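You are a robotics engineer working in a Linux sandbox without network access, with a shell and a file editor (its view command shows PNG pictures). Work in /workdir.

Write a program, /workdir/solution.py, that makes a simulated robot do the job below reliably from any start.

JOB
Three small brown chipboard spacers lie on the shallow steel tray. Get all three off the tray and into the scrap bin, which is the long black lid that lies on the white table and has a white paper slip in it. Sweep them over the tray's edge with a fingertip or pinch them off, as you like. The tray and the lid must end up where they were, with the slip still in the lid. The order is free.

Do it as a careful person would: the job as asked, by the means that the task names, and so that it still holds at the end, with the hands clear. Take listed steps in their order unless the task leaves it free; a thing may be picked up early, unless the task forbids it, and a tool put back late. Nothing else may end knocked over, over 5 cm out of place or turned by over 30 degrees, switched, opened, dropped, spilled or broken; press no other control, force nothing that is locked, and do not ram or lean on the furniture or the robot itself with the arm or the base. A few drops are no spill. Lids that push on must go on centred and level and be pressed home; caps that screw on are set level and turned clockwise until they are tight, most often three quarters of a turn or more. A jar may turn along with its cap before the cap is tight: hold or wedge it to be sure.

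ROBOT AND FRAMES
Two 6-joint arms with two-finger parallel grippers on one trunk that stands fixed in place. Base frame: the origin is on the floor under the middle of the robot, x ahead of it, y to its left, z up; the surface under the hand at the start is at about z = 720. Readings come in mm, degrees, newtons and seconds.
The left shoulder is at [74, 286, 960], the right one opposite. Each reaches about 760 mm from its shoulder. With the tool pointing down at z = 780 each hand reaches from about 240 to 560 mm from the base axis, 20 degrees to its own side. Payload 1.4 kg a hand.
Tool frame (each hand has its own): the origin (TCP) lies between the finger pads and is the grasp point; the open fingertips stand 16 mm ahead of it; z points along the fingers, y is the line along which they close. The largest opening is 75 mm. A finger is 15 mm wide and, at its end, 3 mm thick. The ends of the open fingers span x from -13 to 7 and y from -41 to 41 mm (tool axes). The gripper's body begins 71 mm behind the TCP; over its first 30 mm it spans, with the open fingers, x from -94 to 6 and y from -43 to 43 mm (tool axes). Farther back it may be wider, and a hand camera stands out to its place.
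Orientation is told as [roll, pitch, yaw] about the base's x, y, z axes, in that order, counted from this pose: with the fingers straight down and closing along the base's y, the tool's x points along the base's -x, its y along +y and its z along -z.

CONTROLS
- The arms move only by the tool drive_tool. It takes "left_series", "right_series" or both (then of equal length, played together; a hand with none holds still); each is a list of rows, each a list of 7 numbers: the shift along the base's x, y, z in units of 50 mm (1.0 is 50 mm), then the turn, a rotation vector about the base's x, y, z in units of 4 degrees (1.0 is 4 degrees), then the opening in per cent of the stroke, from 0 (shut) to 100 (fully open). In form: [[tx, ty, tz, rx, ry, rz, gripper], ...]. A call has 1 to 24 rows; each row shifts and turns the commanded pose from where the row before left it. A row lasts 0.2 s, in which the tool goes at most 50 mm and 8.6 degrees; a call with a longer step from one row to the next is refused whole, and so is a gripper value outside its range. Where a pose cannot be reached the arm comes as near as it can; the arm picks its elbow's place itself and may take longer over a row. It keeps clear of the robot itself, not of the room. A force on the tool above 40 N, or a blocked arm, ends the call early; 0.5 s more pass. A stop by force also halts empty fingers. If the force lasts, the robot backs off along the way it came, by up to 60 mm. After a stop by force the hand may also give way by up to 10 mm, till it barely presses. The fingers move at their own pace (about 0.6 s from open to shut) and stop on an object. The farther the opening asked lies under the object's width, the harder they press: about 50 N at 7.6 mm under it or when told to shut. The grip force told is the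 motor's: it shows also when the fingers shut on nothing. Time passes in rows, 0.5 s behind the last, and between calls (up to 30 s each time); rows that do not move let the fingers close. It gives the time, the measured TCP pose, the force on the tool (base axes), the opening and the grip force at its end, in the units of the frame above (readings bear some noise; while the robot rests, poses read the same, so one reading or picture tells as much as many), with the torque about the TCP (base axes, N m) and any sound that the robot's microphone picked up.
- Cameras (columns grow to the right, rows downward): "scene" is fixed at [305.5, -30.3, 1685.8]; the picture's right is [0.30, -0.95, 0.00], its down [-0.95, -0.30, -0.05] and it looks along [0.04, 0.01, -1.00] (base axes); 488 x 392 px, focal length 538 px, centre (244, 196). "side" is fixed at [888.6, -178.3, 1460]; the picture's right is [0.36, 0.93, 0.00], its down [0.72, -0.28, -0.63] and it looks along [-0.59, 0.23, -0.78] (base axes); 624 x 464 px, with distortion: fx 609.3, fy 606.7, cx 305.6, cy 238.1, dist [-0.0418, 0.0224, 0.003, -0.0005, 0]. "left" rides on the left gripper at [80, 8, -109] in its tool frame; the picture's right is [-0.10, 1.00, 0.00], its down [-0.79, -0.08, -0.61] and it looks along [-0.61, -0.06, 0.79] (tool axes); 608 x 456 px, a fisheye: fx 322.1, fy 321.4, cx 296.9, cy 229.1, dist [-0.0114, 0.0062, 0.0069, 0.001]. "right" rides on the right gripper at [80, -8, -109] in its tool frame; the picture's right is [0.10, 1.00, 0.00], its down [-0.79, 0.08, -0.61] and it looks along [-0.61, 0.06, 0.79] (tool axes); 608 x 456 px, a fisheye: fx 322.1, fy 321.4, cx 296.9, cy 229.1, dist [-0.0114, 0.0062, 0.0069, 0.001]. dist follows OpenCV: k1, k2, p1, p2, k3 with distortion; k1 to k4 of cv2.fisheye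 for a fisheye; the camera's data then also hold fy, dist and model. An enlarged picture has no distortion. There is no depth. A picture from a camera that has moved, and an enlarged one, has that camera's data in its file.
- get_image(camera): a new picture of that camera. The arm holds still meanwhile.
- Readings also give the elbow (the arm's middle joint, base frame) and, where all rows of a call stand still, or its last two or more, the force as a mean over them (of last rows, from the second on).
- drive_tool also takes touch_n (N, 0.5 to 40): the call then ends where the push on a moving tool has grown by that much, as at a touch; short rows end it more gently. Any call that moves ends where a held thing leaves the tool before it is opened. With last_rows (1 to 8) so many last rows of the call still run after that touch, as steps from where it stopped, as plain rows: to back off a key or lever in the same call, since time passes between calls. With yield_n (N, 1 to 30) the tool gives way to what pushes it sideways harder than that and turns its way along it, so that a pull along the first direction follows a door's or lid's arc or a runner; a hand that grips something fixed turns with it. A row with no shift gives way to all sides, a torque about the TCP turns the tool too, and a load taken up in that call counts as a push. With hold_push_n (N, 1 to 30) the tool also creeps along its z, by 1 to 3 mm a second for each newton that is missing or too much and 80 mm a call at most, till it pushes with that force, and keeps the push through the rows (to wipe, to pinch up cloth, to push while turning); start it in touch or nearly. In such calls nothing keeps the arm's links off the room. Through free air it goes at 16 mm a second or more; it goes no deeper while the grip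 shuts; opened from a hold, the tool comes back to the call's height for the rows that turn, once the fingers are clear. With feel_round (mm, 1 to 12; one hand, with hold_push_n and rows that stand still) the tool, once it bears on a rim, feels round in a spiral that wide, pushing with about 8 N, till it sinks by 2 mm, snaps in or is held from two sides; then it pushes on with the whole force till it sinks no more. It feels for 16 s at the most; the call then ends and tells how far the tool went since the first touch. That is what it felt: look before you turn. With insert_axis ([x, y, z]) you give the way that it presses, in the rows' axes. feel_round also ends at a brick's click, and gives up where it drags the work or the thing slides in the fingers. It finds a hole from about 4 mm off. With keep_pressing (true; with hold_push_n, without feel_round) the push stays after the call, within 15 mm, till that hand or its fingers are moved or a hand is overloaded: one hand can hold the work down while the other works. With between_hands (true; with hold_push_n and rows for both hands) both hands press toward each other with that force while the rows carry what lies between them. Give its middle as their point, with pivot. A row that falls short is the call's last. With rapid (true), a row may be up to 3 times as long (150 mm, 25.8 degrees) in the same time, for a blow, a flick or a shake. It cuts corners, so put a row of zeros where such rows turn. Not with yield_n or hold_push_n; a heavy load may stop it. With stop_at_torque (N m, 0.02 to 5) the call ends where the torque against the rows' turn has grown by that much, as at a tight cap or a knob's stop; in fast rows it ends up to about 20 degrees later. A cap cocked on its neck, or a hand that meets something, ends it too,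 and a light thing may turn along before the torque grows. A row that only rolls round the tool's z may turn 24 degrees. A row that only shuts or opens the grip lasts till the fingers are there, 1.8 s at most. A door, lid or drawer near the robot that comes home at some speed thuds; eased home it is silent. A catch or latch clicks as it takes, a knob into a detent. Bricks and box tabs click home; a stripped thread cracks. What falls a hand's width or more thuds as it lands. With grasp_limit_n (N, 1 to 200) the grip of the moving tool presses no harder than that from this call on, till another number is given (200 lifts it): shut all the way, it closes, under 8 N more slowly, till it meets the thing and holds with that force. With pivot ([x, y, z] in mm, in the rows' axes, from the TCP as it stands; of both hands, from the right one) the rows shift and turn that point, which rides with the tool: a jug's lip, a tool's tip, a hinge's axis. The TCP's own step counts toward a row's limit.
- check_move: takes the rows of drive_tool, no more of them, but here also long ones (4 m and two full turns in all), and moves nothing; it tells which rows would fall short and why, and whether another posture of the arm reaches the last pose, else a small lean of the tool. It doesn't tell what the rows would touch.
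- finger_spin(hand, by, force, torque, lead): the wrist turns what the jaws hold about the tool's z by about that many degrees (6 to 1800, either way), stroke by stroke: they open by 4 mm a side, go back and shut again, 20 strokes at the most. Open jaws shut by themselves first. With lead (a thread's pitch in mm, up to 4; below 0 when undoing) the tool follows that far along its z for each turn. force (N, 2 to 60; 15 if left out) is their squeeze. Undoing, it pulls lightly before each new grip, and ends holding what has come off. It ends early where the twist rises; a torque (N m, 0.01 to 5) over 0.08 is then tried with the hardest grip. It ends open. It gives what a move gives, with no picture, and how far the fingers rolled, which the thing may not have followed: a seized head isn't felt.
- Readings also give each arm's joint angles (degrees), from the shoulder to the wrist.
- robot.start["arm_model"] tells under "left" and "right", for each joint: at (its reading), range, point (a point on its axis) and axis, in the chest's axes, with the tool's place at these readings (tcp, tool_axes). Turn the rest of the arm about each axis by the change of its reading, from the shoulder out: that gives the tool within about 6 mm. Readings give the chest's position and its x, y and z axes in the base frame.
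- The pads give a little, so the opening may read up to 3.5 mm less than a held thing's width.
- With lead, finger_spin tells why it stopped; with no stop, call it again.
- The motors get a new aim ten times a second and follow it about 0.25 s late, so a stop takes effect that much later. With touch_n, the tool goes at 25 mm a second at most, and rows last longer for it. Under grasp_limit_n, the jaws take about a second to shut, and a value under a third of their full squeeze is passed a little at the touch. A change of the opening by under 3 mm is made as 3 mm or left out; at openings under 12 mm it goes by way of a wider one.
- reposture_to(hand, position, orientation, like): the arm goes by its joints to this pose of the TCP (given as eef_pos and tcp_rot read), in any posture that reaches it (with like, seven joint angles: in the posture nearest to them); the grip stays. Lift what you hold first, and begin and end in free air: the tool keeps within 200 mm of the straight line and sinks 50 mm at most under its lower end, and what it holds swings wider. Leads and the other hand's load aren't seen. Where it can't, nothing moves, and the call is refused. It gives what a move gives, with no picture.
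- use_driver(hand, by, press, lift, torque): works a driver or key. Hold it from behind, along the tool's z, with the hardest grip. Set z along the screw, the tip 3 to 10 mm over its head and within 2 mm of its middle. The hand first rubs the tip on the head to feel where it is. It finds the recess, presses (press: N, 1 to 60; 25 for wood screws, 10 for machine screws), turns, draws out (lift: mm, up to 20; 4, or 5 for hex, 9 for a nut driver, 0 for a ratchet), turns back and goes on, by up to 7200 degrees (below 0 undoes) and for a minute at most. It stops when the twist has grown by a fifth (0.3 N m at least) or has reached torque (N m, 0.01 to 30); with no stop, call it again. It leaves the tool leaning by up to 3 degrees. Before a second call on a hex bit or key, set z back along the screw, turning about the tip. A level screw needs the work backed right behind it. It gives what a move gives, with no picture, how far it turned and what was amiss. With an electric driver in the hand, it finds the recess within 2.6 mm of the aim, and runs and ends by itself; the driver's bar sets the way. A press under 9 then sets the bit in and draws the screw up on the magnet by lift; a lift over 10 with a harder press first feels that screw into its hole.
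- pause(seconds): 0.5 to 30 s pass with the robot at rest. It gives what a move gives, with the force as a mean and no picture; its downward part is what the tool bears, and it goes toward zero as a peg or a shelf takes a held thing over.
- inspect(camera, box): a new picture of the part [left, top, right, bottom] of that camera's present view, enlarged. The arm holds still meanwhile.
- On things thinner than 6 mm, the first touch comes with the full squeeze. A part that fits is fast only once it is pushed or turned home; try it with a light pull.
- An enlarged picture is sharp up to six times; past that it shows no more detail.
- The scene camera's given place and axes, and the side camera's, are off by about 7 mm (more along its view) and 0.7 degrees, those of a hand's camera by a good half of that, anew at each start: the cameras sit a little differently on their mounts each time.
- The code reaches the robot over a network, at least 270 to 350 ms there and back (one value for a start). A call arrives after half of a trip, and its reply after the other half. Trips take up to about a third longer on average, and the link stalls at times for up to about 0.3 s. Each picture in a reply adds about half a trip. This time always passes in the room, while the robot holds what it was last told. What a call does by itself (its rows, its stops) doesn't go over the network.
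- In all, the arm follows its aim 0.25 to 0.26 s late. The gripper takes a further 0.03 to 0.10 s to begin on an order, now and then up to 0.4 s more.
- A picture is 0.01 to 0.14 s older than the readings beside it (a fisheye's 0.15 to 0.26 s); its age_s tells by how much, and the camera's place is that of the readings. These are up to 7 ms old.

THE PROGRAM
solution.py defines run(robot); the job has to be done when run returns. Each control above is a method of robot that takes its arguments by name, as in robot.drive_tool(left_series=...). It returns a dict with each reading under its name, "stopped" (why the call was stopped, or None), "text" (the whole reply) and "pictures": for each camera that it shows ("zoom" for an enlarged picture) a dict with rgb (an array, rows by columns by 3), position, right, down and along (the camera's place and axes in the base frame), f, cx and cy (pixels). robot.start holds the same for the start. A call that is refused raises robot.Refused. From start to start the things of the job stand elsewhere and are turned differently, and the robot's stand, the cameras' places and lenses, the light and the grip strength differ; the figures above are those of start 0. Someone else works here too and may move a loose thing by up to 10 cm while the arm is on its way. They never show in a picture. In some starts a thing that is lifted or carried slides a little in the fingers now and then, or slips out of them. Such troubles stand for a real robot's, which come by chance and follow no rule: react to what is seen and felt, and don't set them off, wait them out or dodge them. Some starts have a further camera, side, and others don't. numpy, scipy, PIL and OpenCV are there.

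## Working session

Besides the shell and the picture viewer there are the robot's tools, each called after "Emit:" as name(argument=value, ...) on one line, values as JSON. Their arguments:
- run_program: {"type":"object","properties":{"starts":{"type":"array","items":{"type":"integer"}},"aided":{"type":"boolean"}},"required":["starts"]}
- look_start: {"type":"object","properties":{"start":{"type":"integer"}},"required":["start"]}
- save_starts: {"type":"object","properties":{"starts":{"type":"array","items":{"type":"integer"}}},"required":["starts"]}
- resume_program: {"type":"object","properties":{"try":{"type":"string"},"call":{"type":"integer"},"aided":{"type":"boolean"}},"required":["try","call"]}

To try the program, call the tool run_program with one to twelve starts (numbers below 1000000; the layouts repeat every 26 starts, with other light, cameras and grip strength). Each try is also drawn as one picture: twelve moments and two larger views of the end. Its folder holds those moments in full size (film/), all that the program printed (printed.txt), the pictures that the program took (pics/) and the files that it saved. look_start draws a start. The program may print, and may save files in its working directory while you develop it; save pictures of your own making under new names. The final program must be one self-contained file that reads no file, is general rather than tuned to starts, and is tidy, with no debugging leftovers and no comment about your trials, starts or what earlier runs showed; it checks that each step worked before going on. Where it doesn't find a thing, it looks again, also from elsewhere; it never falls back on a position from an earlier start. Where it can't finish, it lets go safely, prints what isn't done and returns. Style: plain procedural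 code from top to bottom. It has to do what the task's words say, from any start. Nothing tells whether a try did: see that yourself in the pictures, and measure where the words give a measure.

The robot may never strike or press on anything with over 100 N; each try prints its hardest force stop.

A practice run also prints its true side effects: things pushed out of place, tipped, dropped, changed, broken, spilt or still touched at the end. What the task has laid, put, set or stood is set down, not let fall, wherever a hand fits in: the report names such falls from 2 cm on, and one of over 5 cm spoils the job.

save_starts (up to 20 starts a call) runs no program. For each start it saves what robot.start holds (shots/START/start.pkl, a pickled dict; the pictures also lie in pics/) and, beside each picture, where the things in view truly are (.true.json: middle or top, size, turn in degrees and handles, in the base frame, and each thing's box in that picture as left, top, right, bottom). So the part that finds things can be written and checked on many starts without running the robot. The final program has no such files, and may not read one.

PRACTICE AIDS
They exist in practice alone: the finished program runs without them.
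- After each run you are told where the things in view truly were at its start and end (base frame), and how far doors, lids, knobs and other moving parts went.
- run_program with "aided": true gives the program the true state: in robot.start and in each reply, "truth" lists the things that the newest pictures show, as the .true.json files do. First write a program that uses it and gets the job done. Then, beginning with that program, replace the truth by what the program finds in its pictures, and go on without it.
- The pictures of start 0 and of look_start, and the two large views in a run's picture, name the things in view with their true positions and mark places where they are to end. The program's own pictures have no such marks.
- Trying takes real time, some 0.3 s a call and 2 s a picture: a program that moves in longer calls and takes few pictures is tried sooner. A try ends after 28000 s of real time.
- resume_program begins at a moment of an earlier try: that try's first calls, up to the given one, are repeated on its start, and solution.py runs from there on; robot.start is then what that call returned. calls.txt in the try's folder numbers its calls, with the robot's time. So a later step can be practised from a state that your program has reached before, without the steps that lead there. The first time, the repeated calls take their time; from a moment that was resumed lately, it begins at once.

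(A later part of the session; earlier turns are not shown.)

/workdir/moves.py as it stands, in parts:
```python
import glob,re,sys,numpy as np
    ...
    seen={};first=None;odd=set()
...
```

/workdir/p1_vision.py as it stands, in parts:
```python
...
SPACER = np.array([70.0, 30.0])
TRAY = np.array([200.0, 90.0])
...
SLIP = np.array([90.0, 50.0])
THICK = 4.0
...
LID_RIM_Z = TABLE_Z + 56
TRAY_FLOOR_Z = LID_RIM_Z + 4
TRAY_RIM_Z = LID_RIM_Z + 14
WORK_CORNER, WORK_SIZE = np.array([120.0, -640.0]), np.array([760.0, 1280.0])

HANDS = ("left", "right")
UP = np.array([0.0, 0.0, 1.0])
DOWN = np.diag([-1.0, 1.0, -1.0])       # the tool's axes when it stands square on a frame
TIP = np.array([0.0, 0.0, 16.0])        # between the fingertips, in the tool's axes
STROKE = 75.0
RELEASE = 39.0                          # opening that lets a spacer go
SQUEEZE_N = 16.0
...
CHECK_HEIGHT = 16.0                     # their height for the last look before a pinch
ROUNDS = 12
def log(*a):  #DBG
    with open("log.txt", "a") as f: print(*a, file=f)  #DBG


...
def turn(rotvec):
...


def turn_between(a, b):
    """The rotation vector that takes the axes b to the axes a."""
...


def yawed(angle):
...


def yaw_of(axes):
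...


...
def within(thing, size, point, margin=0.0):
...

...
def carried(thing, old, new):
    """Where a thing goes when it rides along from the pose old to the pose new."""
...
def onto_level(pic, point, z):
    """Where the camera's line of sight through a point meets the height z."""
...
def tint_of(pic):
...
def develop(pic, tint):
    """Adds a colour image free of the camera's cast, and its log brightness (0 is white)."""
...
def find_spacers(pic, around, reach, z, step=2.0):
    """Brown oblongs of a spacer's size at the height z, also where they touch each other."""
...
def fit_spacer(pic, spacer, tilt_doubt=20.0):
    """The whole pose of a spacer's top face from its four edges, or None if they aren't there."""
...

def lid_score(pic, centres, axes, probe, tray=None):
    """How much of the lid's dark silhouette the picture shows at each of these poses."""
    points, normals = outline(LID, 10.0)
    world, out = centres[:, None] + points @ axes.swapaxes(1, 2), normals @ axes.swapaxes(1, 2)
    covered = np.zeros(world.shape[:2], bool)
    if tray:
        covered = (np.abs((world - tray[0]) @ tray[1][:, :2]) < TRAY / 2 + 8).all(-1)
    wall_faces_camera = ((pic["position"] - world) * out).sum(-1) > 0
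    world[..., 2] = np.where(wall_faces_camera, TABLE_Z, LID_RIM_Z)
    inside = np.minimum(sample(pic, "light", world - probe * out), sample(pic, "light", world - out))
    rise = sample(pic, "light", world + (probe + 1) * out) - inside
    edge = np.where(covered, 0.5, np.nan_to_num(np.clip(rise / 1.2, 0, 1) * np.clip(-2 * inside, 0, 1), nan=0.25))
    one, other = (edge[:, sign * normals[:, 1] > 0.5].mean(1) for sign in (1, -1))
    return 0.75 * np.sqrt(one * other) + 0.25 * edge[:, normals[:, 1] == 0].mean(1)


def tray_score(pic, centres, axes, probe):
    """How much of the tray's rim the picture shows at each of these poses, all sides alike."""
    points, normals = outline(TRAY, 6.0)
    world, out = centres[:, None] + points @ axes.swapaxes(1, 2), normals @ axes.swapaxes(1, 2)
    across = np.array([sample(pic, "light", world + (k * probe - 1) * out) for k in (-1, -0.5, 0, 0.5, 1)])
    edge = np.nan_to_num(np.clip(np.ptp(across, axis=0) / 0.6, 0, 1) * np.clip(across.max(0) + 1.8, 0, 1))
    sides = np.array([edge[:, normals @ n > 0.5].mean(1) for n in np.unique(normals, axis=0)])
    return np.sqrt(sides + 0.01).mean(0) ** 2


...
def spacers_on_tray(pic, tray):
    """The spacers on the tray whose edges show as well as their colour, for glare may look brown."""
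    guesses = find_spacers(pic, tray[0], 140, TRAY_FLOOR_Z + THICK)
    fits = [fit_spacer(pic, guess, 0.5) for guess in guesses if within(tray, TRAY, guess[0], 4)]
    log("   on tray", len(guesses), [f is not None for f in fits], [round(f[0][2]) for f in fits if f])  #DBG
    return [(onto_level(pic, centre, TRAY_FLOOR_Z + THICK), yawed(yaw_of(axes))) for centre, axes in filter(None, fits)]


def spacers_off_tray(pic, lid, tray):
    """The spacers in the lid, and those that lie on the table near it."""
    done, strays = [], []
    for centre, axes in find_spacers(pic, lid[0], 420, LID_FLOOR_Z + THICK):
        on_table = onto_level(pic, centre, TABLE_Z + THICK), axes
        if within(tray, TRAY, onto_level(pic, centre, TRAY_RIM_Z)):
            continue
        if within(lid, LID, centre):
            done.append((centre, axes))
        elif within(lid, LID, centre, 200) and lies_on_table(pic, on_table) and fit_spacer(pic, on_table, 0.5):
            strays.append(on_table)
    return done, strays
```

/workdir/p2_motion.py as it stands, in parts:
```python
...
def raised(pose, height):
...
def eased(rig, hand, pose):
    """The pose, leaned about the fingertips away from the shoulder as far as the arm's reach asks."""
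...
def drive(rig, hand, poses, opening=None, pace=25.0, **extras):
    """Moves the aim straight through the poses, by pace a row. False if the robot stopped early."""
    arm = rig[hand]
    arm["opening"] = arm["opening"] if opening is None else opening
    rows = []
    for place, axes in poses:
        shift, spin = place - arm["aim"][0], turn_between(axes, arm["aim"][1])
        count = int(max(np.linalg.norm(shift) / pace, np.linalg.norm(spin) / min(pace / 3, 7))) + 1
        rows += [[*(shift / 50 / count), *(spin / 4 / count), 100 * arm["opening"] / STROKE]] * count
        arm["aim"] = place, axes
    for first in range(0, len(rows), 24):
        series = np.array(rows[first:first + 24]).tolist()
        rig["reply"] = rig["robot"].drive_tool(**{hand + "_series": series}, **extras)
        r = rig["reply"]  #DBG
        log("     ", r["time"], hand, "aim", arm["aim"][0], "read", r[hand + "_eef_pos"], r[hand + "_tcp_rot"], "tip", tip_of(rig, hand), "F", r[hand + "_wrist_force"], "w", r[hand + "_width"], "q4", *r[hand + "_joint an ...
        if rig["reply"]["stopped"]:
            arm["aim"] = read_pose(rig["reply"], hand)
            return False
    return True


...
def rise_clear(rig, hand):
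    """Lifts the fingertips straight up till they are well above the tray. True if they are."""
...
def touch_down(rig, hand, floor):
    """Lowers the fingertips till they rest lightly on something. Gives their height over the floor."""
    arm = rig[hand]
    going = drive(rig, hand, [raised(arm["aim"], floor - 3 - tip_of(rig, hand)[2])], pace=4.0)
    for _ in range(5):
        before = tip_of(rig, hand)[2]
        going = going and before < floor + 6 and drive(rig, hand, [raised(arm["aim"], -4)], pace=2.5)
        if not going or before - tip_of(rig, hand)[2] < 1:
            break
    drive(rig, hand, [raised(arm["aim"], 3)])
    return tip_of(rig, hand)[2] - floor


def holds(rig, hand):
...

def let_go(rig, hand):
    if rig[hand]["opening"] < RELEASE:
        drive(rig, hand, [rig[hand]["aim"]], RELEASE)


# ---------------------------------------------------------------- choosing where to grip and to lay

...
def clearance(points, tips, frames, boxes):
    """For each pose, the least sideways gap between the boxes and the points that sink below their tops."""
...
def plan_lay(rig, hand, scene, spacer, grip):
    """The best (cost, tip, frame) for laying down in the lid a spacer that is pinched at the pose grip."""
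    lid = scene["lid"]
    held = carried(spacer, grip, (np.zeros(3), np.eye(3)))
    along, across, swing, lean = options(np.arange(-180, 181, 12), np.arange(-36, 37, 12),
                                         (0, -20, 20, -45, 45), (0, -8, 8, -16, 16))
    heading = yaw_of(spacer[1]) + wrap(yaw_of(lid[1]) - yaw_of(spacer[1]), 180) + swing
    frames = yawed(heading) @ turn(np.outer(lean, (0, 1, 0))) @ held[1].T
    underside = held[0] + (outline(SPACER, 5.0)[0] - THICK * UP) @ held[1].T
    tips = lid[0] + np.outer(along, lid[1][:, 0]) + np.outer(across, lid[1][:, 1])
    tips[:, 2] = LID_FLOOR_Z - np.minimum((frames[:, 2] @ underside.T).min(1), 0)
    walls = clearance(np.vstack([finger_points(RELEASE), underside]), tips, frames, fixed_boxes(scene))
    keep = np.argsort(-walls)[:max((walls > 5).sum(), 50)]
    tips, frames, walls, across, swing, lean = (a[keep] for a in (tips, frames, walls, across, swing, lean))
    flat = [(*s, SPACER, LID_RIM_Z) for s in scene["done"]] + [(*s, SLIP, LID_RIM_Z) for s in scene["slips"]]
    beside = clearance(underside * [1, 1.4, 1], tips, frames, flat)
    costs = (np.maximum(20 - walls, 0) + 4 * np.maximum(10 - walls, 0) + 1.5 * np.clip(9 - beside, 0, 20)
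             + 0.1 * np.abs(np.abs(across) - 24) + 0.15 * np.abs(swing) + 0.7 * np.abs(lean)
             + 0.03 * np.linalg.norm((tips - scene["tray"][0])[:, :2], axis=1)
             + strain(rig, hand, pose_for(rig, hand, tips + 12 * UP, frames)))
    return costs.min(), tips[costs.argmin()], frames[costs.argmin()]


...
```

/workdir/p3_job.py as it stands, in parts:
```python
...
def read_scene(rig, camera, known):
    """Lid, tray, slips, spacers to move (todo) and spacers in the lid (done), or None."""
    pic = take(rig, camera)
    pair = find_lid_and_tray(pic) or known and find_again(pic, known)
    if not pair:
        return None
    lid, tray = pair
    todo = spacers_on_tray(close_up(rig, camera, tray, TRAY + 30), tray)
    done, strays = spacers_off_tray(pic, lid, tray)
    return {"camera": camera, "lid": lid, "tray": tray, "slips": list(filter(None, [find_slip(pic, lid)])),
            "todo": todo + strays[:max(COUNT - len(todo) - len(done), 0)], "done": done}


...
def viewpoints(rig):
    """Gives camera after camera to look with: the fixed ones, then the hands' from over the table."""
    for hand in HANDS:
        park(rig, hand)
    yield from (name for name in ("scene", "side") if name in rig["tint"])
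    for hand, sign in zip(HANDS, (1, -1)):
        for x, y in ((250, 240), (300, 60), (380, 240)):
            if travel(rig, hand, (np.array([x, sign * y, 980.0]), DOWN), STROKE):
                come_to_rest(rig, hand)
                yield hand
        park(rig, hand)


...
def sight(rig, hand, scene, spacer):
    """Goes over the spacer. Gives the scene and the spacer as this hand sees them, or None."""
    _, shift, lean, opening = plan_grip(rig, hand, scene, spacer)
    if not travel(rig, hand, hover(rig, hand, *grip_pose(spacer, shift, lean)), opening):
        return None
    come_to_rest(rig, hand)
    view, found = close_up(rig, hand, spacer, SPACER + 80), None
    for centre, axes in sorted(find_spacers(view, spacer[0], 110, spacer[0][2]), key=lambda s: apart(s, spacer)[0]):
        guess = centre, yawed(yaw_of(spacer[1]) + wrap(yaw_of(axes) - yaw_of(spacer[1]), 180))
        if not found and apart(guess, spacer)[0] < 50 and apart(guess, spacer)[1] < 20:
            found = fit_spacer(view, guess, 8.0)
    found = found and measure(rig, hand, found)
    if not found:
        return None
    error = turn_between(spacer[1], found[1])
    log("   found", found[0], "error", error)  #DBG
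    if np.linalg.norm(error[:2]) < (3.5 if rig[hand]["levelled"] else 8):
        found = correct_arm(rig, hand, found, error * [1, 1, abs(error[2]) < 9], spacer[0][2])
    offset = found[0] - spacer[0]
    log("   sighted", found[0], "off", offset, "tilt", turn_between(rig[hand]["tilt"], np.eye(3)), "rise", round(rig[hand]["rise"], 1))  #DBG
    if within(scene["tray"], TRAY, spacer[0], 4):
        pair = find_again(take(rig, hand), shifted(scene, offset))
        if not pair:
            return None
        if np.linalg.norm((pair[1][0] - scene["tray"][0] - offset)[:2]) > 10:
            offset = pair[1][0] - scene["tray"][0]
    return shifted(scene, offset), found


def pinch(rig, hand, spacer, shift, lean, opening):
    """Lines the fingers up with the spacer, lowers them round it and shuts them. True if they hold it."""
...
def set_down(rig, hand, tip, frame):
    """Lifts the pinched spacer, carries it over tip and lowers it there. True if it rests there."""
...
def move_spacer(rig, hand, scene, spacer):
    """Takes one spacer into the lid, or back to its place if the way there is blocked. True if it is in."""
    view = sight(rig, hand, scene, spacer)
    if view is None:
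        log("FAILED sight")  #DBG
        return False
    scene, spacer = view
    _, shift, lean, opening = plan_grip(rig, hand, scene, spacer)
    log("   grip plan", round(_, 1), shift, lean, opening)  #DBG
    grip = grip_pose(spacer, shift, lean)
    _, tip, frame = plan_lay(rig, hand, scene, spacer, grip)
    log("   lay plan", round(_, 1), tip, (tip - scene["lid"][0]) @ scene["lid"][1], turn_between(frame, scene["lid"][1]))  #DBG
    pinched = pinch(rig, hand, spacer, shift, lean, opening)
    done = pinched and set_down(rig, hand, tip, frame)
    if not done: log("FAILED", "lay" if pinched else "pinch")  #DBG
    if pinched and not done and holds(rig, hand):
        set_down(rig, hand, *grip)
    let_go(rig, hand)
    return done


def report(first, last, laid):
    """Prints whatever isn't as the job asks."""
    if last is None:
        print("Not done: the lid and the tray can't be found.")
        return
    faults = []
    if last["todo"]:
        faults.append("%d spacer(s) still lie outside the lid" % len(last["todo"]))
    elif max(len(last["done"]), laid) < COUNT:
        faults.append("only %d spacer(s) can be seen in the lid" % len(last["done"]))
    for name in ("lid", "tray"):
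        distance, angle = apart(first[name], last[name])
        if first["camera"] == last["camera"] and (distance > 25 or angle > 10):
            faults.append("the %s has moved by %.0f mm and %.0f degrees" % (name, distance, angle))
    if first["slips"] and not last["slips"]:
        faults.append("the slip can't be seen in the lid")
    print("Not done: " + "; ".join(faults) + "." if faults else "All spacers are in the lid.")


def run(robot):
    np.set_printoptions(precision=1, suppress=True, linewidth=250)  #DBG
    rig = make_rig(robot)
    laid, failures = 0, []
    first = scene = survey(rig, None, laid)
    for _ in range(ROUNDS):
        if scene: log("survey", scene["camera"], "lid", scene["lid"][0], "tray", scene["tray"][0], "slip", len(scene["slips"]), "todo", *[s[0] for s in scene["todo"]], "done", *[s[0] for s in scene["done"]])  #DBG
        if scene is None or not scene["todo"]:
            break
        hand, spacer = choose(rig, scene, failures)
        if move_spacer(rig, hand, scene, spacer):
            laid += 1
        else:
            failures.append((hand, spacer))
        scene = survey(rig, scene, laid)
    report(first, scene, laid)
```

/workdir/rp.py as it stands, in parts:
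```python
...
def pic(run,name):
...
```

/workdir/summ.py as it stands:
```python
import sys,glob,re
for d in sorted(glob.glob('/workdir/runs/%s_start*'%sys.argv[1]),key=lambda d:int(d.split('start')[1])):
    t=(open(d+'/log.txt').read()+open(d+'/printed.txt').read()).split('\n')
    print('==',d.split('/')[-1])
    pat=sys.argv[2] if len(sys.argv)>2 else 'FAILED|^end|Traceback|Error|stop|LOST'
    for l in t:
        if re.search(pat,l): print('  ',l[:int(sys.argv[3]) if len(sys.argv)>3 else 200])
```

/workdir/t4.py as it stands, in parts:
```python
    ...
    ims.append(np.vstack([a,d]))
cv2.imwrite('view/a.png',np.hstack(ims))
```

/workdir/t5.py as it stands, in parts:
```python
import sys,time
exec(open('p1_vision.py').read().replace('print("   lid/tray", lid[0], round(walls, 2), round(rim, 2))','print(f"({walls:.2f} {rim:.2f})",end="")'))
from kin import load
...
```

```bash
cd /workdir && python3 - <<'E'
import re
p=open('p1_vision.py').read()
p=p.replace('RELEASE = 39.0 ','RELEASE = 42.0 ')
p=p.replace('''UP = np.array([0.0, 0.0, 1.0])
''','''UP = np.array([0.0, 0.0, 1.0])
ORIGIN = np.zeros(3), np.eye(3)
''')
p=p.replace('''ROUNDS = 12
''','''ROUNDS = 12
DROPS = []  #DBG
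BLIND = False  #DBG
''')
open('p1_vision.py','w').write(p)

p=open('p2_motion.py').read()
p=p.replace('''        series = np.array(rows[first:first + 24]).tolist()
        rig["reply"] = rig["robot"].drive_tool(**{hand + "_series": series}, **extras)
''','''        series = np.array(rows[first:first + 24]).tolist()
        try:
            rig["reply"] = rig["robot"].drive_tool(**{hand + "_series": series}, **extras)
        except rig["robot"].Refused as refusal:
            rig["reply"] = dict(rig["reply"], stopped="refused: %s" % refusal)
''')
p=p.replace('''def let_go(rig, hand):
    if rig[hand]["opening"] < RELEASE:
        drive(rig, hand, [rig[hand]["aim"]], RELEASE)
''','''def let_go(rig, hand):
    """Takes the press off the spacer, which might else spring up, and opens the fingers."""
    if rig[hand]["opening"] == 0:
        drive(rig, hand, [raised(rig[hand]["aim"], 7)])
        drive(rig, hand, [rig[hand]["aim"]], RELEASE)
''')
p=p.replace("held = carried(spacer, grip, (np.zeros(3), np.eye(3)))","held = carried(spacer, grip, ORIGIN)")
p=p.replace('''    flat = [(*s, SPACER, LID_RIM_Z) for s in scene["done"]] + [(*s, SLIP, LID_RIM_Z) for s in scene["slips"]]
    beside = clearance(underside * [1, 1.4, 1], tips, frames, flat)
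''','''    taken = scene["done"] + [carried(place, ORIGIN, lid) for place in scene["used"]]
    flat = [(*s, SPACER, LID_RIM_Z) for s in taken] + [(*s, SLIP, LID_RIM_Z) for s in scene["slips"]]
    beside = clearance(underside * [1, 1.5, 1], tips, frames, flat)
''')
open('p2_motion.py','w').write(p)

p=open('p3_job.py').read()
p=p.replace('''    """Lid, tray, slips, spacers to move (todo) and spacers in the lid (done), or None."""
''','''    """Lid, tray, slips, spacers to move (todo) and in the lid (done), and the lid's used places; or None."""
''')
p=p.replace('''len(done), 0)], "done": done}''','''len(done), 0)], "done": done,
            "used": known["used"] if known else []}''')
p=p.replace('''    yield from (name for name in ("scene", "side") if name in rig["tint"])
''','''    if BLIND: rig["tint"].pop("scene", 0), rig["tint"].pop("side", 0)  #DBG
    yield from (name for name in ("scene", "side") if name in rig["tint"])
''')
old=p[p.index('    _, tip, frame = plan_lay(rig, hand, scene, spacer, grip)\n'):p.index('def report(')]
new='''    if not pinch(rig, hand, spacer, shift, lean, opening):
        log("FAILED pinch")  #DBG
        return False
    for _ in range(3):
        _, tip, frame = plan_lay(rig, hand, scene, spacer, grip)
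        log("   lay plan", round(_, 1), tip, (tip - scene["lid"][0]) @ scene["lid"][1], turn_between(frame, scene["lid"][1]))  #DBG
        if DROPS:  #DBG
            d = DROPS.pop(0)  #DBG
            if d:  #DBG
                rise_clear(rig, hand); a = rig[hand]["aim"]; way = (tip - grip[0]) * [1, 1, 0]  #DBG
                step = way / np.linalg.norm(way) * d if np.isscalar(d) else scene["lid"][1] @ np.array([*d, 0.0])  #DBG
                drive(rig, hand, [eased(rig, hand, (a[0] + step, a[1]))], pace=18.0); drive(rig, hand, [rig[hand]["aim"]], 50.0); log("DROPPED", d); return False  #DBG
        done = set_down(rig, hand, tip, frame)
        if not done: log("FAILED lay")  #DBG
        if not holds(rig, hand):
            return False
        scene["used"].append(carried(carried(spacer, grip, (tip, frame)), scene["lid"], ORIGIN))
        if done:
            return True
    set_down(rig, hand, *grip)
    return False


'''
p=p.replace(old,new)
p=p.replace('''            failures.append((hand, spacer))
        scene''','''            failures.append((hand, spacer))
        let_go(rig, hand)
        scene''')
open('p3_job.py','w').write(p)
E
cat > build.sh <<'E'
#!/bin/bash
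cd /workdir
if [ "$1" = final ]; then cat p1_vision.py p2_motion.py p3_job.py | grep -v '#DBG' > solution.py
else cat p1_vision.py p2_motion.py p3_job.py > solution.py
  [ -n "$DROPS" ] && sed -i "s/^DROPS = \[\]/DROPS = $DROPS/" solution.py
  [ -n "$BLIND" ] && sed -i "s/^BLIND = False/BLIND = True/" solution.py
fi
python3 -m py_compile solution.py
E
DROPS="[20,0,32,0,40,0]" ./build.sh; grep -n '^DROPS' solution.py; sed -n '/^def move_spacer/,/^def report/p' p3_job.py | grep -v '#DBG'
```

```text
40:DROPS = [20,0,32,0,40,0]  #DBG
def move_spacer(rig, hand, scene, spacer):
    """Takes one spacer into the lid, or back to its place if the way there is blocked. True if it is in."""
    view = sight(rig, hand, scene, spacer)
    if view is None:
        return False
    scene, spacer = view
    _, shift, lean, opening = plan_grip(rig, hand, scene, spacer)
    grip = grip_pose(spacer, shift, lean)
    if not pinch(rig, hand, spacer, shift, lean, opening):
        return False
    for _ in range(3):
        _, tip, frame = plan_lay(rig, hand, scene, spacer, grip)
        done = set_down(rig, hand, tip, frame)
        if not holds(rig, hand):
            return False
        scene["used"].append(carried(carried(spacer, grip, (tip, frame)), scene["lid"], ORIGIN))
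        if done:
            return True
    set_down(rig, hand, *grip)
    return False


def report(first, last, laid):
```

Emit:
run_program(starts=[14,15,16,17,18,19,20,21], aided=true)

```text
start 14: the program ran to its end; ended at 241 s after 142 calls; force stops 0; side effects: none; picture: runs/014_start14/film.png
truly, at the start (base frame, mm): chipboard offcut middle [323.0, 84.0, 782.0], turned 78.0 degrees; long black lid middle [507.0, 105.0, 748.0], turned 78.0 degrees; chipboard offcut middle [336.0, 143.0, 782.0], turned 78.0 degrees; chipboard offcut middle [349.0, 202.0, 782.0], turned 78.0 degrees; steel glue dish middle [336.0, 143.0, 783.0], turned -12.0 degrees; empty tape core middle [487.0, -220.0, 729.0], turned 90.0 degrees; white paper slip middle [579.0, 141.0, 725.0], its own corners [[618.0, 107.0, 724.0], [628.0, 156.0, 724.0], [540.0, 175.0, 724.0], [530.0, 127.0, 724.0]], 100% lying open
truly, at the end (base frame, mm): chipboard offcut middle [424.0, 102.0, 726.0], turned 77.0 degrees; long black lid middle [507.0, 105.0, 748.0], turned 78.0 degrees; chipboard offcut middle [433.0, 141.0, 726.0], turned 81.0 degrees; chipboard offcut middle [510.0, 95.0, 726.0], turned 77.0 degrees; steel glue dish middle [331.0, 144.0, 783.0], turned -13.0 degrees
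All spacers are in the lid.

start 15: the program ran to its end; ended at 316 s after 169 calls; force stops 0; side effects: none; picture: runs/014_start15/film.png
truly, at the start (base frame, mm): chipboard offcut middle [265.0, 60.0, 782.0], turned 86.0 degrees; long black lid middle [443.0, 109.0, 748.0], turned 86.0 degrees; chipboard offcut middle [269.0, 120.0, 782.0], turned 86.0 degrees; chipboard offcut middle [273.0, 180.0, 782.0], turned 86.0 degrees; steel glue dish middle [269.0, 120.0, 783.0], turned -4.0 degrees; white paper slip middle [509.0, 156.0, 725.0], its own corners [[552.0, 128.0, 724.0], [555.0, 178.0, 724.0], [465.0, 183.0, 724.0], [462.0, 134.0, 724.0]], 100% lying open; empty tape core middle [304.0, -270.0, 729.0], turned 90.0 degrees
truly, at the end (base frame, mm): chipboard offcut middle [398.0, 107.0, 731.0], turned 64.0 degrees; long black lid middle [443.0, 119.0, 748.0], turned 85.0 degrees; chipboard offcut middle [367.0, 111.0, 726.0], turned 85.0 degrees; chipboard offcut middle [455.0, 109.0, 726.0], turned 84.0 degrees; empty tape core middle [304.0, -270.0, 729.0], turned 90.0 degrees; steel glue dish middle [262.0, 128.0, 783.0], turned -6.0 degrees
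All spacers are in the lid.

start 16: the program ran to its end; ended at 252 s after 136 calls; force stops 0; side effects: none; picture: runs/014_start16/film.png
truly, at the start (base frame, mm): chipboard offcut middle [384.0, -156.0, 782.0], turned 131.0 degrees; long black lid middle [478.0, 3.0, 748.0], turned 131.0 degrees; chipboard offcut middle [345.0, -111.0, 782.0], turned 131.0 degrees; chipboard offcut middle [306.0, -65.0, 782.0], turned 131.0 degrees; steel glue dish middle [345.0, -111.0, 783.0], turned 41.0 degrees; empty tape core middle [450.0, -416.0, 729.0], turned 90.0 degrees; white paper slip middle [492.0, 82.0, 725.0], its own corners [[543.0, 93.0, 724.0], [510.0, 130.0, 724.0], [442.0, 72.0, 724.0], [475.0, 34.0, 724.0]], 100% lying open
truly, at the end (base frame, mm): chipboard offcut middle [411.0, -25.0, 726.0], turned 127.0 degrees; long black lid middle [480.0, 2.0, 748.0], turned 130.0 degrees; chipboard offcut middle [437.0, -57.0, 726.0], turned 128.0 degrees; chipboard offcut middle [500.0, 1.0, 726.0], turned 130.0 degrees; empty tape core middle [450.0, -416.0, 729.0], turned 90.0 degrees; steel glue dish middle [345.0, -113.0, 783.0], turned 40.0 degrees
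All spacers are in the lid.

start 17: the program ran to its end; ended at 266 s after 151 calls; force stops 0; side effects: none; picture: runs/014_start17/film.png
truly, at the start (base frame, mm): chipboard offcut middle [460.0, -183.0, 782.0], turned -176.0 degrees; long black lid middle [387.0, -13.0, 748.0], turned -176.0 degrees; chipboard offcut middle [400.0, -187.0, 782.0], turned -176.0 degrees; chipboard offcut middle [340.0, -192.0, 782.0], turned -176.0 degrees; steel glue dish middle [400.0, -187.0, 783.0], turned 94.0 degrees; white paper slip middle [332.0, 46.0, 725.0], its own corners [[353.0, 92.0, 724.0], [303.0, 89.0, 724.0], [310.0, -1.0, 724.0], [360.0, 3.0, 724.0]], 100% lying open; empty tape core middle [500.0, -369.0, 729.0], turned 90.0 degrees
truly, at the end (base frame, mm): chipboard offcut middle [394.0, -11.0, 726.0], turned -176.0 degrees; long black lid middle [384.0, -13.0, 748.0], turned -176.0 degrees; chipboard offcut middle [405.0, -85.0, 726.0], turned -176.0 degrees; chipboard offcut middle [394.0, 86.0, 726.0], turned -175.0 degrees; steel glue dish middle [402.0, -188.0, 783.0], turned 94.0 degrees; empty tape core middle [500.0, -369.0, 729.0], turned 90.0 degrees
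All spacers are in the lid.

start 18: the program ran to its end; ended at 232 s after 139 calls; force stops 0; side effects: none; picture: runs/014_start18/film.png
truly, at the start (base frame, mm): chipboard offcut middle [268.0, -280.0, 782.0], turned 97.0 degrees; long black lid middle [433.0, -198.0, 748.0], turned 97.0 degrees; chipboard offcut middle [260.0, -220.0, 782.0], turned 97.0 degrees; chipboard offcut middle [252.0, -161.0, 782.0], turned 97.0 degrees; steel glue dish middle [260.0, -220.0, 783.0], turned 7.0 degrees; white paper slip middle [489.0, -139.0, 725.0], its own corners [[536.0, -158.0, 724.0], [530.0, -109.0, 724.0], [441.0, -120.0, 724.0], [447.0, -170.0, 724.0]], 100% lying open; empty tape core middle [450.0, -453.0, 729.0], turned 90.0 degrees
truly, at the end (base frame, mm): chipboard offcut middle [529.0, -209.0, 726.0], turned 98.0 degrees; long black lid middle [433.0, -198.0, 748.0], turned 97.0 degrees; chipboard offcut middle [371.0, -216.0, 726.0], turned 98.0 degrees; chipboard offcut middle [449.0, -204.0, 726.0], turned 97.0 degrees; steel glue dish middle [257.0, -220.0, 783.0], turned 8.0 degrees; empty tape core middle [450.0, -453.0, 729.0], turned 90.0 degrees
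All spacers are in the lid.

start 19: the program ran to its end; ended at 260 s after 140 calls; force stops 0; side effects: none; picture: runs/014_start19/film.png
truly, at the start (base frame, mm): chipboard offcut middle [467.0, -115.0, 782.0], turned -165.0 degrees; long black lid middle [363.0, 38.0, 748.0], turned -165.0 degrees; chipboard offcut middle [409.0, -131.0, 782.0], turned -165.0 degrees; chipboard offcut middle [351.0, -146.0, 782.0], turned -165.0 degrees; steel glue dish middle [409.0, -131.0, 783.0], turned 105.0 degrees; empty tape core middle [315.0, -270.0, 729.0], turned 90.0 degrees; white paper slip middle [298.0, 85.0, 725.0], its own corners [[310.0, 135.0, 724.0], [262.0, 122.0, 724.0], [285.0, 35.0, 724.0], [334.0, 48.0, 724.0]], 100% lying open
truly, at the end (base frame, mm): chipboard offcut middle [408.0, -28.0, 726.0], turned -165.0 degrees; long black lid middle [366.0, 38.0, 748.0], turned -164.0 degrees; chipboard offcut middle [362.0, -30.0, 726.0], turned -169.0 degrees; chipboard offcut middle [378.0, 54.0, 726.0], turned -166.0 degrees; empty tape core middle [315.0, -270.0, 729.0], turned 90.0 degrees; steel glue dish middle [412.0, -131.0, 783.0], turned 106.0 degrees
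All spacers are in the lid.

start 20: the program ran to its end; ended at 281 s after 153 calls; force stops 0; side effects: none; picture: runs/014_start20/film.png
truly, at the start (base frame, mm): chipboard offcut middle [439.0, 339.0, 782.0], turned 1.0 degrees; long black lid middle [503.0, 166.0, 748.0], turned 1.0 degrees; chipboard offcut middle [499.0, 341.0, 782.0], turned 1.0 degrees; chipboard offcut middle [559.0, 342.0, 782.0], turned 1.0 degrees; empty tape core middle [450.0, -98.0, 729.0], turned 90.0 degrees; steel glue dish middle [499.0, 341.0, 783.0], turned -89.0 degrees; white paper slip middle [555.0, 105.0, 725.0], its own corners [[531.0, 59.0, 724.0], [581.0, 60.0, 724.0], [579.0, 150.0, 724.0], [529.0, 149.0, 724.0]], 100% lying open
truly, at the end (base frame, mm): chipboard offcut middle [490.0, 0.0, 726.0], turned -19.0 degrees; long black lid middle [507.0, 166.0, 748.0], turned 2.0 degrees; chipboard offcut middle [494.0, 183.0, 726.0], turned 1.0 degrees; chipboard offcut middle [477.0, 94.0, 726.0], turned -1.0 degrees; steel glue dish middle [508.0, 341.0, 783.0], turned -87.0 degrees
All spacers are in the lid.

start 21: the program ran to its end; ended at 244 s after 138 calls; force stops 0; side effects: none; picture: runs/014_start21/film.png
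truly, at the start (base frame, mm): chipboard offcut middle [267.0, 136.0, 782.0], turned 21.0 degrees; long black lid middle [386.0, -5.0, 748.0], turned 21.0 degrees; chipboard offcut middle [323.0, 158.0, 782.0], turned 21.0 degrees; chipboard offcut middle [379.0, 180.0, 782.0], turned 21.0 degrees; steel glue dish middle [323.0, 158.0, 783.0], turned -69.0 degrees; white paper slip middle [456.0, -45.0, 725.0], its own corners [[449.0, -96.0, 724.0], [496.0, -78.0, 724.0], [463.0, 6.0, 724.0], [416.0, -12.0, 724.0]], 100% lying open; empty tape core middle [312.0, -320.0, 729.0], turned 90.0 degrees
truly, at the end (base frame, mm): chipboard offcut middle [383.0, -22.0, 726.0], turned 21.0 degrees; long black lid middle [385.0, -5.0, 748.0], turned 21.0 degrees; chipboard offcut middle [354.0, 54.0, 726.0], turned 21.0 degrees; chipboard offcut middle [406.0, -104.0, 726.0], turned 21.0 degrees; empty tape core middle [312.0, -320.0, 729.0], turned 90.0 degrees; steel glue dish middle [324.0, 159.0, 783.0], turned -69.0 degrees
All spacers are in the lid.
```

```bash
cd /workdir && python3 moves.py 014; python3 summ.py 014 'FAILED|stopped' 200; grep -E 'TRUTH|FAILED|DROPPED|plan|touch|laid|lower' runs/014_start15/log.txt | sed 's/core\[[^ ]* //; s/slip\[[^ ]*//' | uniq | cut -c1-190
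```

```text
014_start14 {'dish': 5, 'lid': 1, 'core': 0, 'slip': 0} {(371, 186, 789, 77), (352, 140, 788, 78), (356, 87, 790, 78)} FAILED x0 side
014_start15 {'core': 0, 'dish': 9, 'lid': 10, 'slip': 8} {(289, 63, 789, 86), (290, 63, 789, 86), (297, 97, 791, 78), (283, 115, 788, 86)} FAILED x4 side
014_start16 {'core': 0, 'dish': 2, 'lid': 2, 'slip': 3} {(334, -54, 790, 130), (388, -123, 789, 130), (356, -101, 788, 131)} FAILED x0 side
014_start17 {'core': 0, 'dish': 2, 'lid': 3, 'slip': 4} {(346, -155, 791, -175), (399, -167, 788, -175), (443, -154, 790, -176)} FAILED x0 side
014_start18 {'core': 0, 'dish': 3, 'lid': 0, 'slip': 1} {(274, -218, 788, 98), (276, -165, 789, 98), (299, -270, 791, 98)} FAILED x0 side
014_start19 {'core': 0, 'dish': 4, 'lid': 3, 'slip': 3} {(359, -119, 789, -163), (444, -86, 790, -164), (400, -115, 788, -164)} FAILED x0 side
014_start20 {'dish': 9, 'lid': 4, 'slip': 5, 'core': 0} {(441, 301, 791, 2), (493, 323, 788, 1), (551, 312, 790, 1)} FAILED x1 side
014_start21 {'core': 0, 'dish': 1, 'lid': 1, 'slip': 1} {(381, 145, 790, 21), (329, 141, 788, 20), (285, 114, 789, 21)} FAILED x0 side
== 014_start14
== 014_start15
   FAILED sight
   FAILED sight
   FAILED sight
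   FAILED sight
== 014_start16
== 014_start17
== 014_start18
== 014_start19
== 014_start20
   FAILED sight
== 014_start21
   TRUTH dish[269,120,783]/-4 lid[443,109,748]/86 offcut[265,60,782]/86 offcut[269,120,782]/86 offcut[273,180,782]/86
   TRUTH dish[269,120,783]/-4 lid[443,109,748]/86 offcut[265,60,782]/86 offcut[269,120,782]/86 offcut[273,180,782]/86 
   grip plan 0.0 0.0 [-0.  0.  0.] 54.0
   touch -0.2
   lay plan 4.5 [375.2 101.5 724. ] [-72. -12. -52.] [ 0. -0.  0.]
DROPPED 20
   TRUTH dish[268,119,783]/-4 lid[443,109,748]/86 offcut[264,59,782]/86 offcut[272,179,782]/86 offcut[283,115,788]/86/tilt9
   TRUTH dish[268,119,783]/-4 lid[443,109,748]/86 offcut[264,59,782]/86 offcut[272,179,782]/86 offcut[283,115,788]/86/tilt9 
   grip plan 0.0 0.0 [-0.  0.  0.] 54.0
   touch -4.7
   lay plan 4.5 [373.8 102.3 724. ] [-72. -12. -52.] [ 0. -0.  0.]
   lower 40 [ 2.7 -1.1  2.8]
   lower 12 [ 0.8 -0.8 -0. ]
   laid -0.3 [ 1.2 -0.7 -0.3]
   TRUTH dish[267,120,783]/-4 lid[443,111,748]/86 offcut[264,61,782]/86 offcut[271,180,782]/86 offcut[368,102,726]/86
   TRUTH dish[267,120,783]/-4 lid[443,111,748]/86 offcut[264,61,782]/86 offcut[271,180,782]/86 offcut[368,102,726]/86 
   grip plan 8.7 0.0 [-0.  0.  0.] 46.0
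   touch -0.4
   lay plan 7.1 [460.   98.7 724. ] [ 12. -12. -52.] [0. 0. 0.]
DROPPED 32
   TRUTH dish[267,120,783]/-4 lid[443,111,748]/86 offcut[271,180,782]/86 offcut[290,63,789]/86/tilt11 offcut[368,102,726]/86
FAILED sight
   TRUTH dish[267,120,783]/-4 lid[443,111,748]/86 offcut[271,180,782]/86 offcut[290,63,789]/86/tilt11 offcut[368,102,726]/86
   TRUTH dish[267,120,783]/-4 lid[443,111,748]/86 offcut[271,180,782]/86 offcut[290,63,789]/86/tilt11 offcut[368,102,726]/86 
   grip plan 11.4 0.0 [-0.  0.  0.] 46.0
   touch -0.3
   lay plan 7.0 [457.9  97.6 724. ] [ 12. -12. -52.] [ 0. -0.  0.]
   lower 40 [2.6 0.7 3.5]
   lower 12 [2.6 0.1 1.2]
   laid 1.0 [0.6 0.6 1. ]
   TRUTH dish[266,119,783]/-3 lid[443,111,748]/86 offcut[289,63,789]/86/tilt11 offcut[368,102,726]/86 offcut[454,99,726]/86
   TRUTH dish[266,119,783]/-3 lid[443,111,748]/86 offcut[289,63,789]/86/tilt11 offcut[368,102,726]/86 offcut[454,99,726]/86 
   grip plan 6.0 20.0 [-0.  0.  0.] 54.0
   touch -22.6
   lay plan 21.2 [388.8 140.7 724. ] [-60.  24. -52.] [ 0.  0. -0.]
DROPPED 40
   TRUTH dish[262,128,783]/-6 lid[443,119,748]/85 offcut[297,97,791]/78/tilt15 offcut[367,111,726]/85 offcut[453,106,726]/85
FAILED sight
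   TRUTH dish[262,128,783]/-6 lid[443,119,748]/85 offcut[297,97,791]/78/tilt15 offcut[367,111,726]/85 offcut[453,106,726]/85
   TRUTH dish[262,128,783]/-6 lid[443,119,748]/85 offcut[297,97,791]/78/tilt15 offcut[367,111,726]/85 offcut[453,106,726]/85 
FAILED sight
   TRUTH dish[262,128,783]/-6 lid[443,119,748]/85 offcut[297,97,791]/78/tilt15 offcut[367,111,726]/85 offcut[453,106,726]/85
   TRUTH dish[262,128,783]/-6 lid[443,119,748]/85 offcut[297,97,791]/78/tilt15 offcut[367,111,726]/85 offcut[453,106,726]/85 
FAILED sight
   TRUTH dish[262,128,783]/-6 lid[443,119,748]/85 offcut[297,97,791]/78/tilt15 offcut[367,111,726]/85 offcut[453,106,726]/85
   TRUTH dish[262,128,783]/-6 lid[443,119,748]/85 offcut[297,97,791]/78/tilt15 offcut[367,111,726]/85 offcut[453,106,726]/85 
   grip plan 6.0 -20.0 [-0.  0.  0.] 54.0
   touch -5.7
   lay plan 45.4 [412.6 105.4 724. ] [-24. -24. -52.] [  0.   0. 160.]
   lower 40 [-0.8 -1.6 -1.1]
   lower 12 [1.6 0.9 0.6]
   laid 5.7 [1.7 1.3 5.7]
   TRUTH dish[262,128,783]/-6 lid[443,119,748]/85 offcut[367,111,726]/85 offcut[398,107,731]/64 offcut[455,109,726]/84
```

```bash
cd /workdir && grep -vE 'option|lid/tray' runs/014_start15/log.txt | grep -B7 'FAILED' | sed 's/core\[[^ ]* //; s/slip\[[^ ]*//' | cut -c1-200;  grep -vE 'option|lid/tray' runs/014_start20/log.txt | grep -B7 'FAILED' | cut -c1-200; ls runs/014_start15/pics/*.png | sed 's/.*\///; s/.png//' | tr '\n' ' '; echo; ls runs/014_start20/pics/*.png | sed 's/.*\///; s/.png//' | tr '\n' ' '
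```

```text
      110.8 left aim [299.9  64.1 848.5] read [297.4, 64.5, 847.1] [1.3, -0.4, -0.4] tip [297.5  64.6 830.6] F [-3.1, 2.5, 0.0] w 50.6 q4 101.6 51.7  
DROPPED 32
      113.9 left aim [ 190.  460. 1000.] read [186.7, 462.3, 998.4] [0.6, 0.1, 0.4] tip [186.6 462.2 981.9] F [-3.4, -3.6, -3.3] w 75.0 q4 108.0 79.8  
   TRUTH dish[267,120,783]/-4 lid[443,111,748]/86 offcut[271,180,782]/86 offcut[290,63,789]/86/tilt11 offcut[368,102,726]/86
   on tray 3 [True, True] [808, 796]
survey scene lid [455.1 118.3 776. ] tray [272.8 127.6 790. ] slip 1 todo [299.   69.3 784. ] [279.3 188.4 784. ] done [377.1 110.3 728. ]
      123.9 left aim [279.1  71.1 838.5] read [275.1, 75.4, 840.9] [1.1, -0.1, -1.9] tip [275.1  75.4 824.4] F [-5.0, 5.4, -0.5] w 50.8 q4 109.0 48.2  
FAILED sight
--
      210.5 left aim [339.7  87.7 847.2] read [335.9, 90.6, 842.0] [1.6, -11.3, -0.6] tip [339.1  90.5 826.8] F [-1.5, 0.8, -1.2] w 49.7 q4 108.1 40.7  
DROPPED 40
      213.6 left aim [ 190.  460. 1000.] read [188.6, 460.4, 997.9] [0.1, -0.1, 0.4] tip [188.6 460.1 982.4] F [-3.2, -3.4, -2.4] w 74.8 q4 107.9 79.9  
   TRUTH dish[262,128,783]/-6 lid[443,119,748]/85 offcut[297,97,791]/78/tilt15 offcut[367,111,726]/85 offcut[453,106,726]/85
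   on tray 2 [True] [808]
survey scene lid [454.5 125.9 776. ] tray [267.3 137.7 790. ] slip 1 todo [307.3 103.4 784. ] done [376.5 119.9 728. ] [326.5  95.9 728. ] [462.5 113.9 728. ]
      222.9 left aim [326.7  98.7 837.5] read [321.9, 102.6, 838.1] [0.8, 0.1, -9.9] tip [321.9 102.5 822.6] F [-6.2, 5.0, 0.4] w 47.6 q4 102.5 49.7  
FAILED sight
--
   on tray 2 [True] [807]
survey scene lid [455.2 126.3 776. ] tray [267.7 135.1 790. ] slip 1 todo [307.3 103.4 784. ] done [377.2 118.3 728. ] [463.2 114.3 728. ]
      237.2 left aim [326.7  98.7 837.5] read [326.3, 100.1, 837.4] [1.0, 0.1, -10.0] tip [326.4 100.1 821.9] F [-5.1, 4.7, 0.0] w 46.0 q4 101.1 50.2  
   found [297.1  97.3 793.6] error [ 2.5 14.5 -0.6]
   sighted [297.1  97.3 793.6] off [-10.1  -6.1   9.6] tilt [-1.  -0.1 -3.5] rise 0.5
   TRUTH dish[262,128,783]/-6 lid[443,119,748]/85 offcut[297,97,791]/78/tilt15 offcut[367,111,726]/85 offcut[453,106,726]/85 
   again: tray [5. 0.] 0.63
FAILED sight
--
   on tray 2 [True] [807]
survey scene lid [454.5 125.9 776. ] tray [267.3 137.7 790. ] slip 1 todo [307.3 103.3 784. ] done [376.5 119.9 728. ] [462.5 113.9 728. ]
      254.3 right aim [326.7  98.7 838. ] read [326.2, 100.2, 842.0] [0.5, 0.0, -13.3] tip [326.2 100.3 826. ] F [-7.4, -8.8, 0.3] w 46.0 q4 49.5 71.9  
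   found [292.2 107.7 796. ] error [-1.3 14.1  0.5]
   sighted [292.2 107.7 796. ] off [-15.1   4.4  12. ] tilt [0. 0. 0.] rise 0.0
   TRUTH dish[262,128,783]/-6 lid[443,119,748]/85 offcut[297,97,791]/78/tilt15 offcut[367,111,726]/85 offcut[453,106,726]/85 
   again: tray [8.1 2.5] 0.53
FAILED sight
   on tray 1 [True] [805]
survey scene lid [501.3 158.6 776. ] tray [499.6 339.9 790. ] slip 1 todo [435.5 297.9 784. ] done [471.3  88.6 728. ] [489.3 178.6 728. ]
      223.1 left aim [436.  277.9 836.8] read [433.8, 277.0, 835.6] [-3.4, -2.0, -89.2] tip [433.8 277.  820.8] F [-8.1, 2.2, 0.4] w 45.0 q4 95.4 54.7  
   found [441.1 303.  791.9] error [13.2 -0.3  0.1]
   sighted [441.1 303.  791.9] off [5.6 5.1 7.9] tilt [ 2.  -3.3  1. ] rise 1.2
   TRUTH core[450,-98,729]/90 dish[505,341,783]/-88 lid[507,166,748]/2 offcut[441,301,791]/2/tilt15 offcut[477,94,726]/-1 offcut[494,183,726]/1 slip[560,105,725]/0
   again: tray [1.8 1.2] 0.55
FAILED sight
000_left 000_right 000_scene 000_side 004_scene 005_zoom 009_zoom 010_zoom 011_left 015_zoom 027_scene 028_zoom 032_zoom 033_zoom 034_left 038_zoom 059_scene 060_zoom 064_zoom 065_zoom 066_left 070_zoom 081_scene 082_zoom 087_zoom 090_scene 091_zoom 095_zoom 096_zoom 097_left 100_zoom 119_scene 120_zoom 125_zoom 126_zoom 127_left 130_zoom 145_scene 146_zoom 149_zoom 152_scene 153_zoom 156_zoom 157_zoom 158_left 161_scene 162_zoom 165_zoom 166_zoom 168_right 170_scene 171_zoom 175_zoom 177_zoom 178_right 181_zoom 200_scene 201_zoom 
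000_left 000_right 000_scene 000_side 004_scene 005_zoom 009_zoom 010_zoom 011_left 015_zoom 019_zoom 030_scene 031_zoom 035_zoom 036_zoom 037_left 041_zoom 063_scene 064_zoom 069_zoom 070_zoom 071_left 076_zoom 087_scene 088_zoom 093_zoom 094_zoom 095_left 099_zoom 118_scene 119_zoom 122_zoom 124_zoom 125_left 128_zoom 133_zoom 143_scene 144_zoom 148_zoom 149_zoom 150_left 153_scene 154_zoom 157_zoom 158_zoom 159_left 163_zoom 181_scene 182_zoom 
```

```bash
cd /workdir && cat > mont.py <<'E'
import sys,cv2,numpy as np
ims=[]
H=int(sys.argv[1])
for a in sys.argv[3:]:
    r,n=a.split('/')
    im=cv2.imread(f'runs/{r}/pics/{n}.png')
    im=cv2.resize(im,(int(im.shape[1]*H/im.shape[0]),H),interpolation=cv2.INTER_AREA)
    cv2.putText(im,a.replace('_start',':'),(4,14),0,0.45,(0,255,255),1)
    ims.append(im)
n=int(sys.argv[2])
rows=[np.hstack(ims[k:k+n]) for k in range(0,len(ims),n)]
W=max(r.shape[1] for r in rows)
cv2.imwrite('view/a.png',np.vstack([np.pad(r,((0,0),(0,W-r.shape[1]),(0,0))) for r in rows]))
E
python3 mont.py 330 3 014_start15/087_zoom 014_start15/149_zoom 014_start15/158_left 014_start15/168_right 014_start20/150_left 014_start15/146_zoom
```

```text
(no output)
```

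View /workdir/view/a.png

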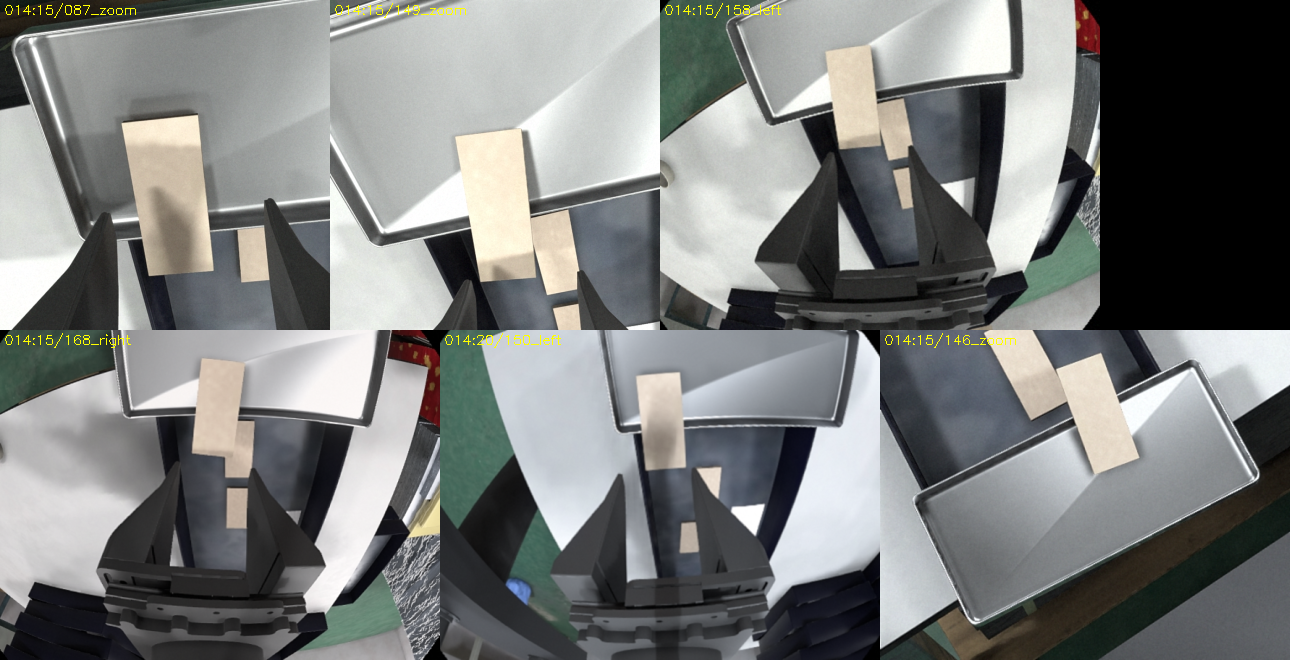

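```bash
cd /workdir && python3 - <<'E'
p=open('p1_vision.py').read()
p=p.replace("* np.clip(across.max(0) + 1.8, 0, 1))\n","* np.clip(across.max(0) + 1.8, 0, 1), nan=0.4)\n")
p=p.replace('''def lid_score(''','''def fit_lying(pic, guess, tilt_doubt):
    """The pose of a spacer that lies flat about at the guess, or with one end on the tray's rim; or None."""
    centre, axes = guess
    for lift, pitch in ((0, 0), (7, 12), (7, -12)):
        spacer = fit_spacer(pic, (onto_level(pic, centre, centre[2] + lift), axes @ turn((0, pitch, 0))), tilt_doubt)
        if spacer:
            return spacer
    return None


def lid_score(''')
old=p[p.index('    fits = [fit_spacer(pic, guess, 0.5) for guess'):p.index('def spacers_off_tray')]
new='''    fits = [fit_lying(pic, guess, 0.5) for guess in guesses if within(tray, TRAY, guess[0], OVERHANG)]
    log("   on tray", len(guesses), [f is not None for f in fits], [round(f[0][2]) for f in fits if f])  #DBG
    return [(onto_level(pic, centre, TRAY_FLOOR_Z + THICK), yawed(yaw_of(axes))) for centre, axes in filter(None, fits)
            if centre[2] > LID_RIM_Z - 20 or within(tray, TRAY, onto_level(pic, centre, TRAY_RIM_Z))]


'''
p=p.replace(old,new)
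p=p.replace("        if within(tray, TRAY, onto_level(pic, centre, TRAY_RIM_Z)):\n","        if within(tray, TRAY, onto_level(pic, centre, TRAY_RIM_Z), OVERHANG):\n")
p=p.replace('''WORK_CORNER, WORK''','''OVERHANG = 12.0                         # how far beyond the tray the middle of a spacer on its rim may seem
WORK_CORNER, WORK''')
open('p1_vision.py','w').write(p)
p=open('p2_motion.py').read()
p=p.replace("going = going and before < floor + 6 and drive","going = going and abs(before - floor - 1) < 5 and drive")
open('p2_motion.py','w').write(p)
p=open('p3_job.py').read()
p=p.replace("found = fit_spacer(view, guess, 8.0)","found = fit_lying(view, guess, 8.0)")
p=p.replace('if within(scene["tray"], TRAY, spacer[0], 4):','if spacer[0][2] > LID_RIM_Z:')
open('p3_job.py','w').write(p)
E
DROPS="[(10,25),0,(0,-28),0,(25,30),0]" ./build.sh; python3 - <<'E'
import sys; sys.path.insert(0,'/workdir')
import os; os.chdir('/workdir')
from rp import *
for n,c,y in (('087_zoom',[299,69.3,784],-4),('149_zoom',[307.3,103.4,784],-12)):
    p=pic('014_start15',n); p=S.develop(p,S.tint_of(pic('014_start15','000_left')))
    for g in S.find_spacers(p,np.array(c,float),110,784.):
        f=S.fit_lying(p,g,8.0)
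        print(n,g[0],round(S.yaw_of(g[1])),f and (f[0].round(1),S.turn_between(f[1],S.yawed(S.yaw_of(f[1]))).round(1)))
E
```

```text
  File "solution.py", line 344
    view = top_view(pic, "light", OVERHANG = 12.0                         # how far beyond the tray the middle of a spacer on its rim may seem
                                             ^^^^^^^^^^^^^^^^^^^^^^^^^^^^^^^^^^^^^^^^^^^^^^^^^^^^^^^^^^^^^^^^^^^^^^^^^^^^^^^^^^^^^^^^^^^^^^^^^
SyntaxError: invalid syntax. Perhaps you forgot a comma?
Traceback (most recent call last):
  File "<stdin>", line 3, in <module>
  File "/workdir/rp.py", line 3, in <module>
    import solution as S
  File "/workdir/solution.py", line 344
    view = top_view(pic, "light", OVERHANG = 12.0                         # how far beyond the tray the middle of a spacer on its rim may seem
                                             ^^^^^^^^^^^^^^^^^^^^^^^^^^^^^^^^^^^^^^^^^^^^^^^^^^^^^^^^^^^^^^^^^^^^^^^^^^^^^^^^^^^^^^^^^^^^^^^^^
SyntaxError: invalid syntax. Perhaps you forgot a comma?
```

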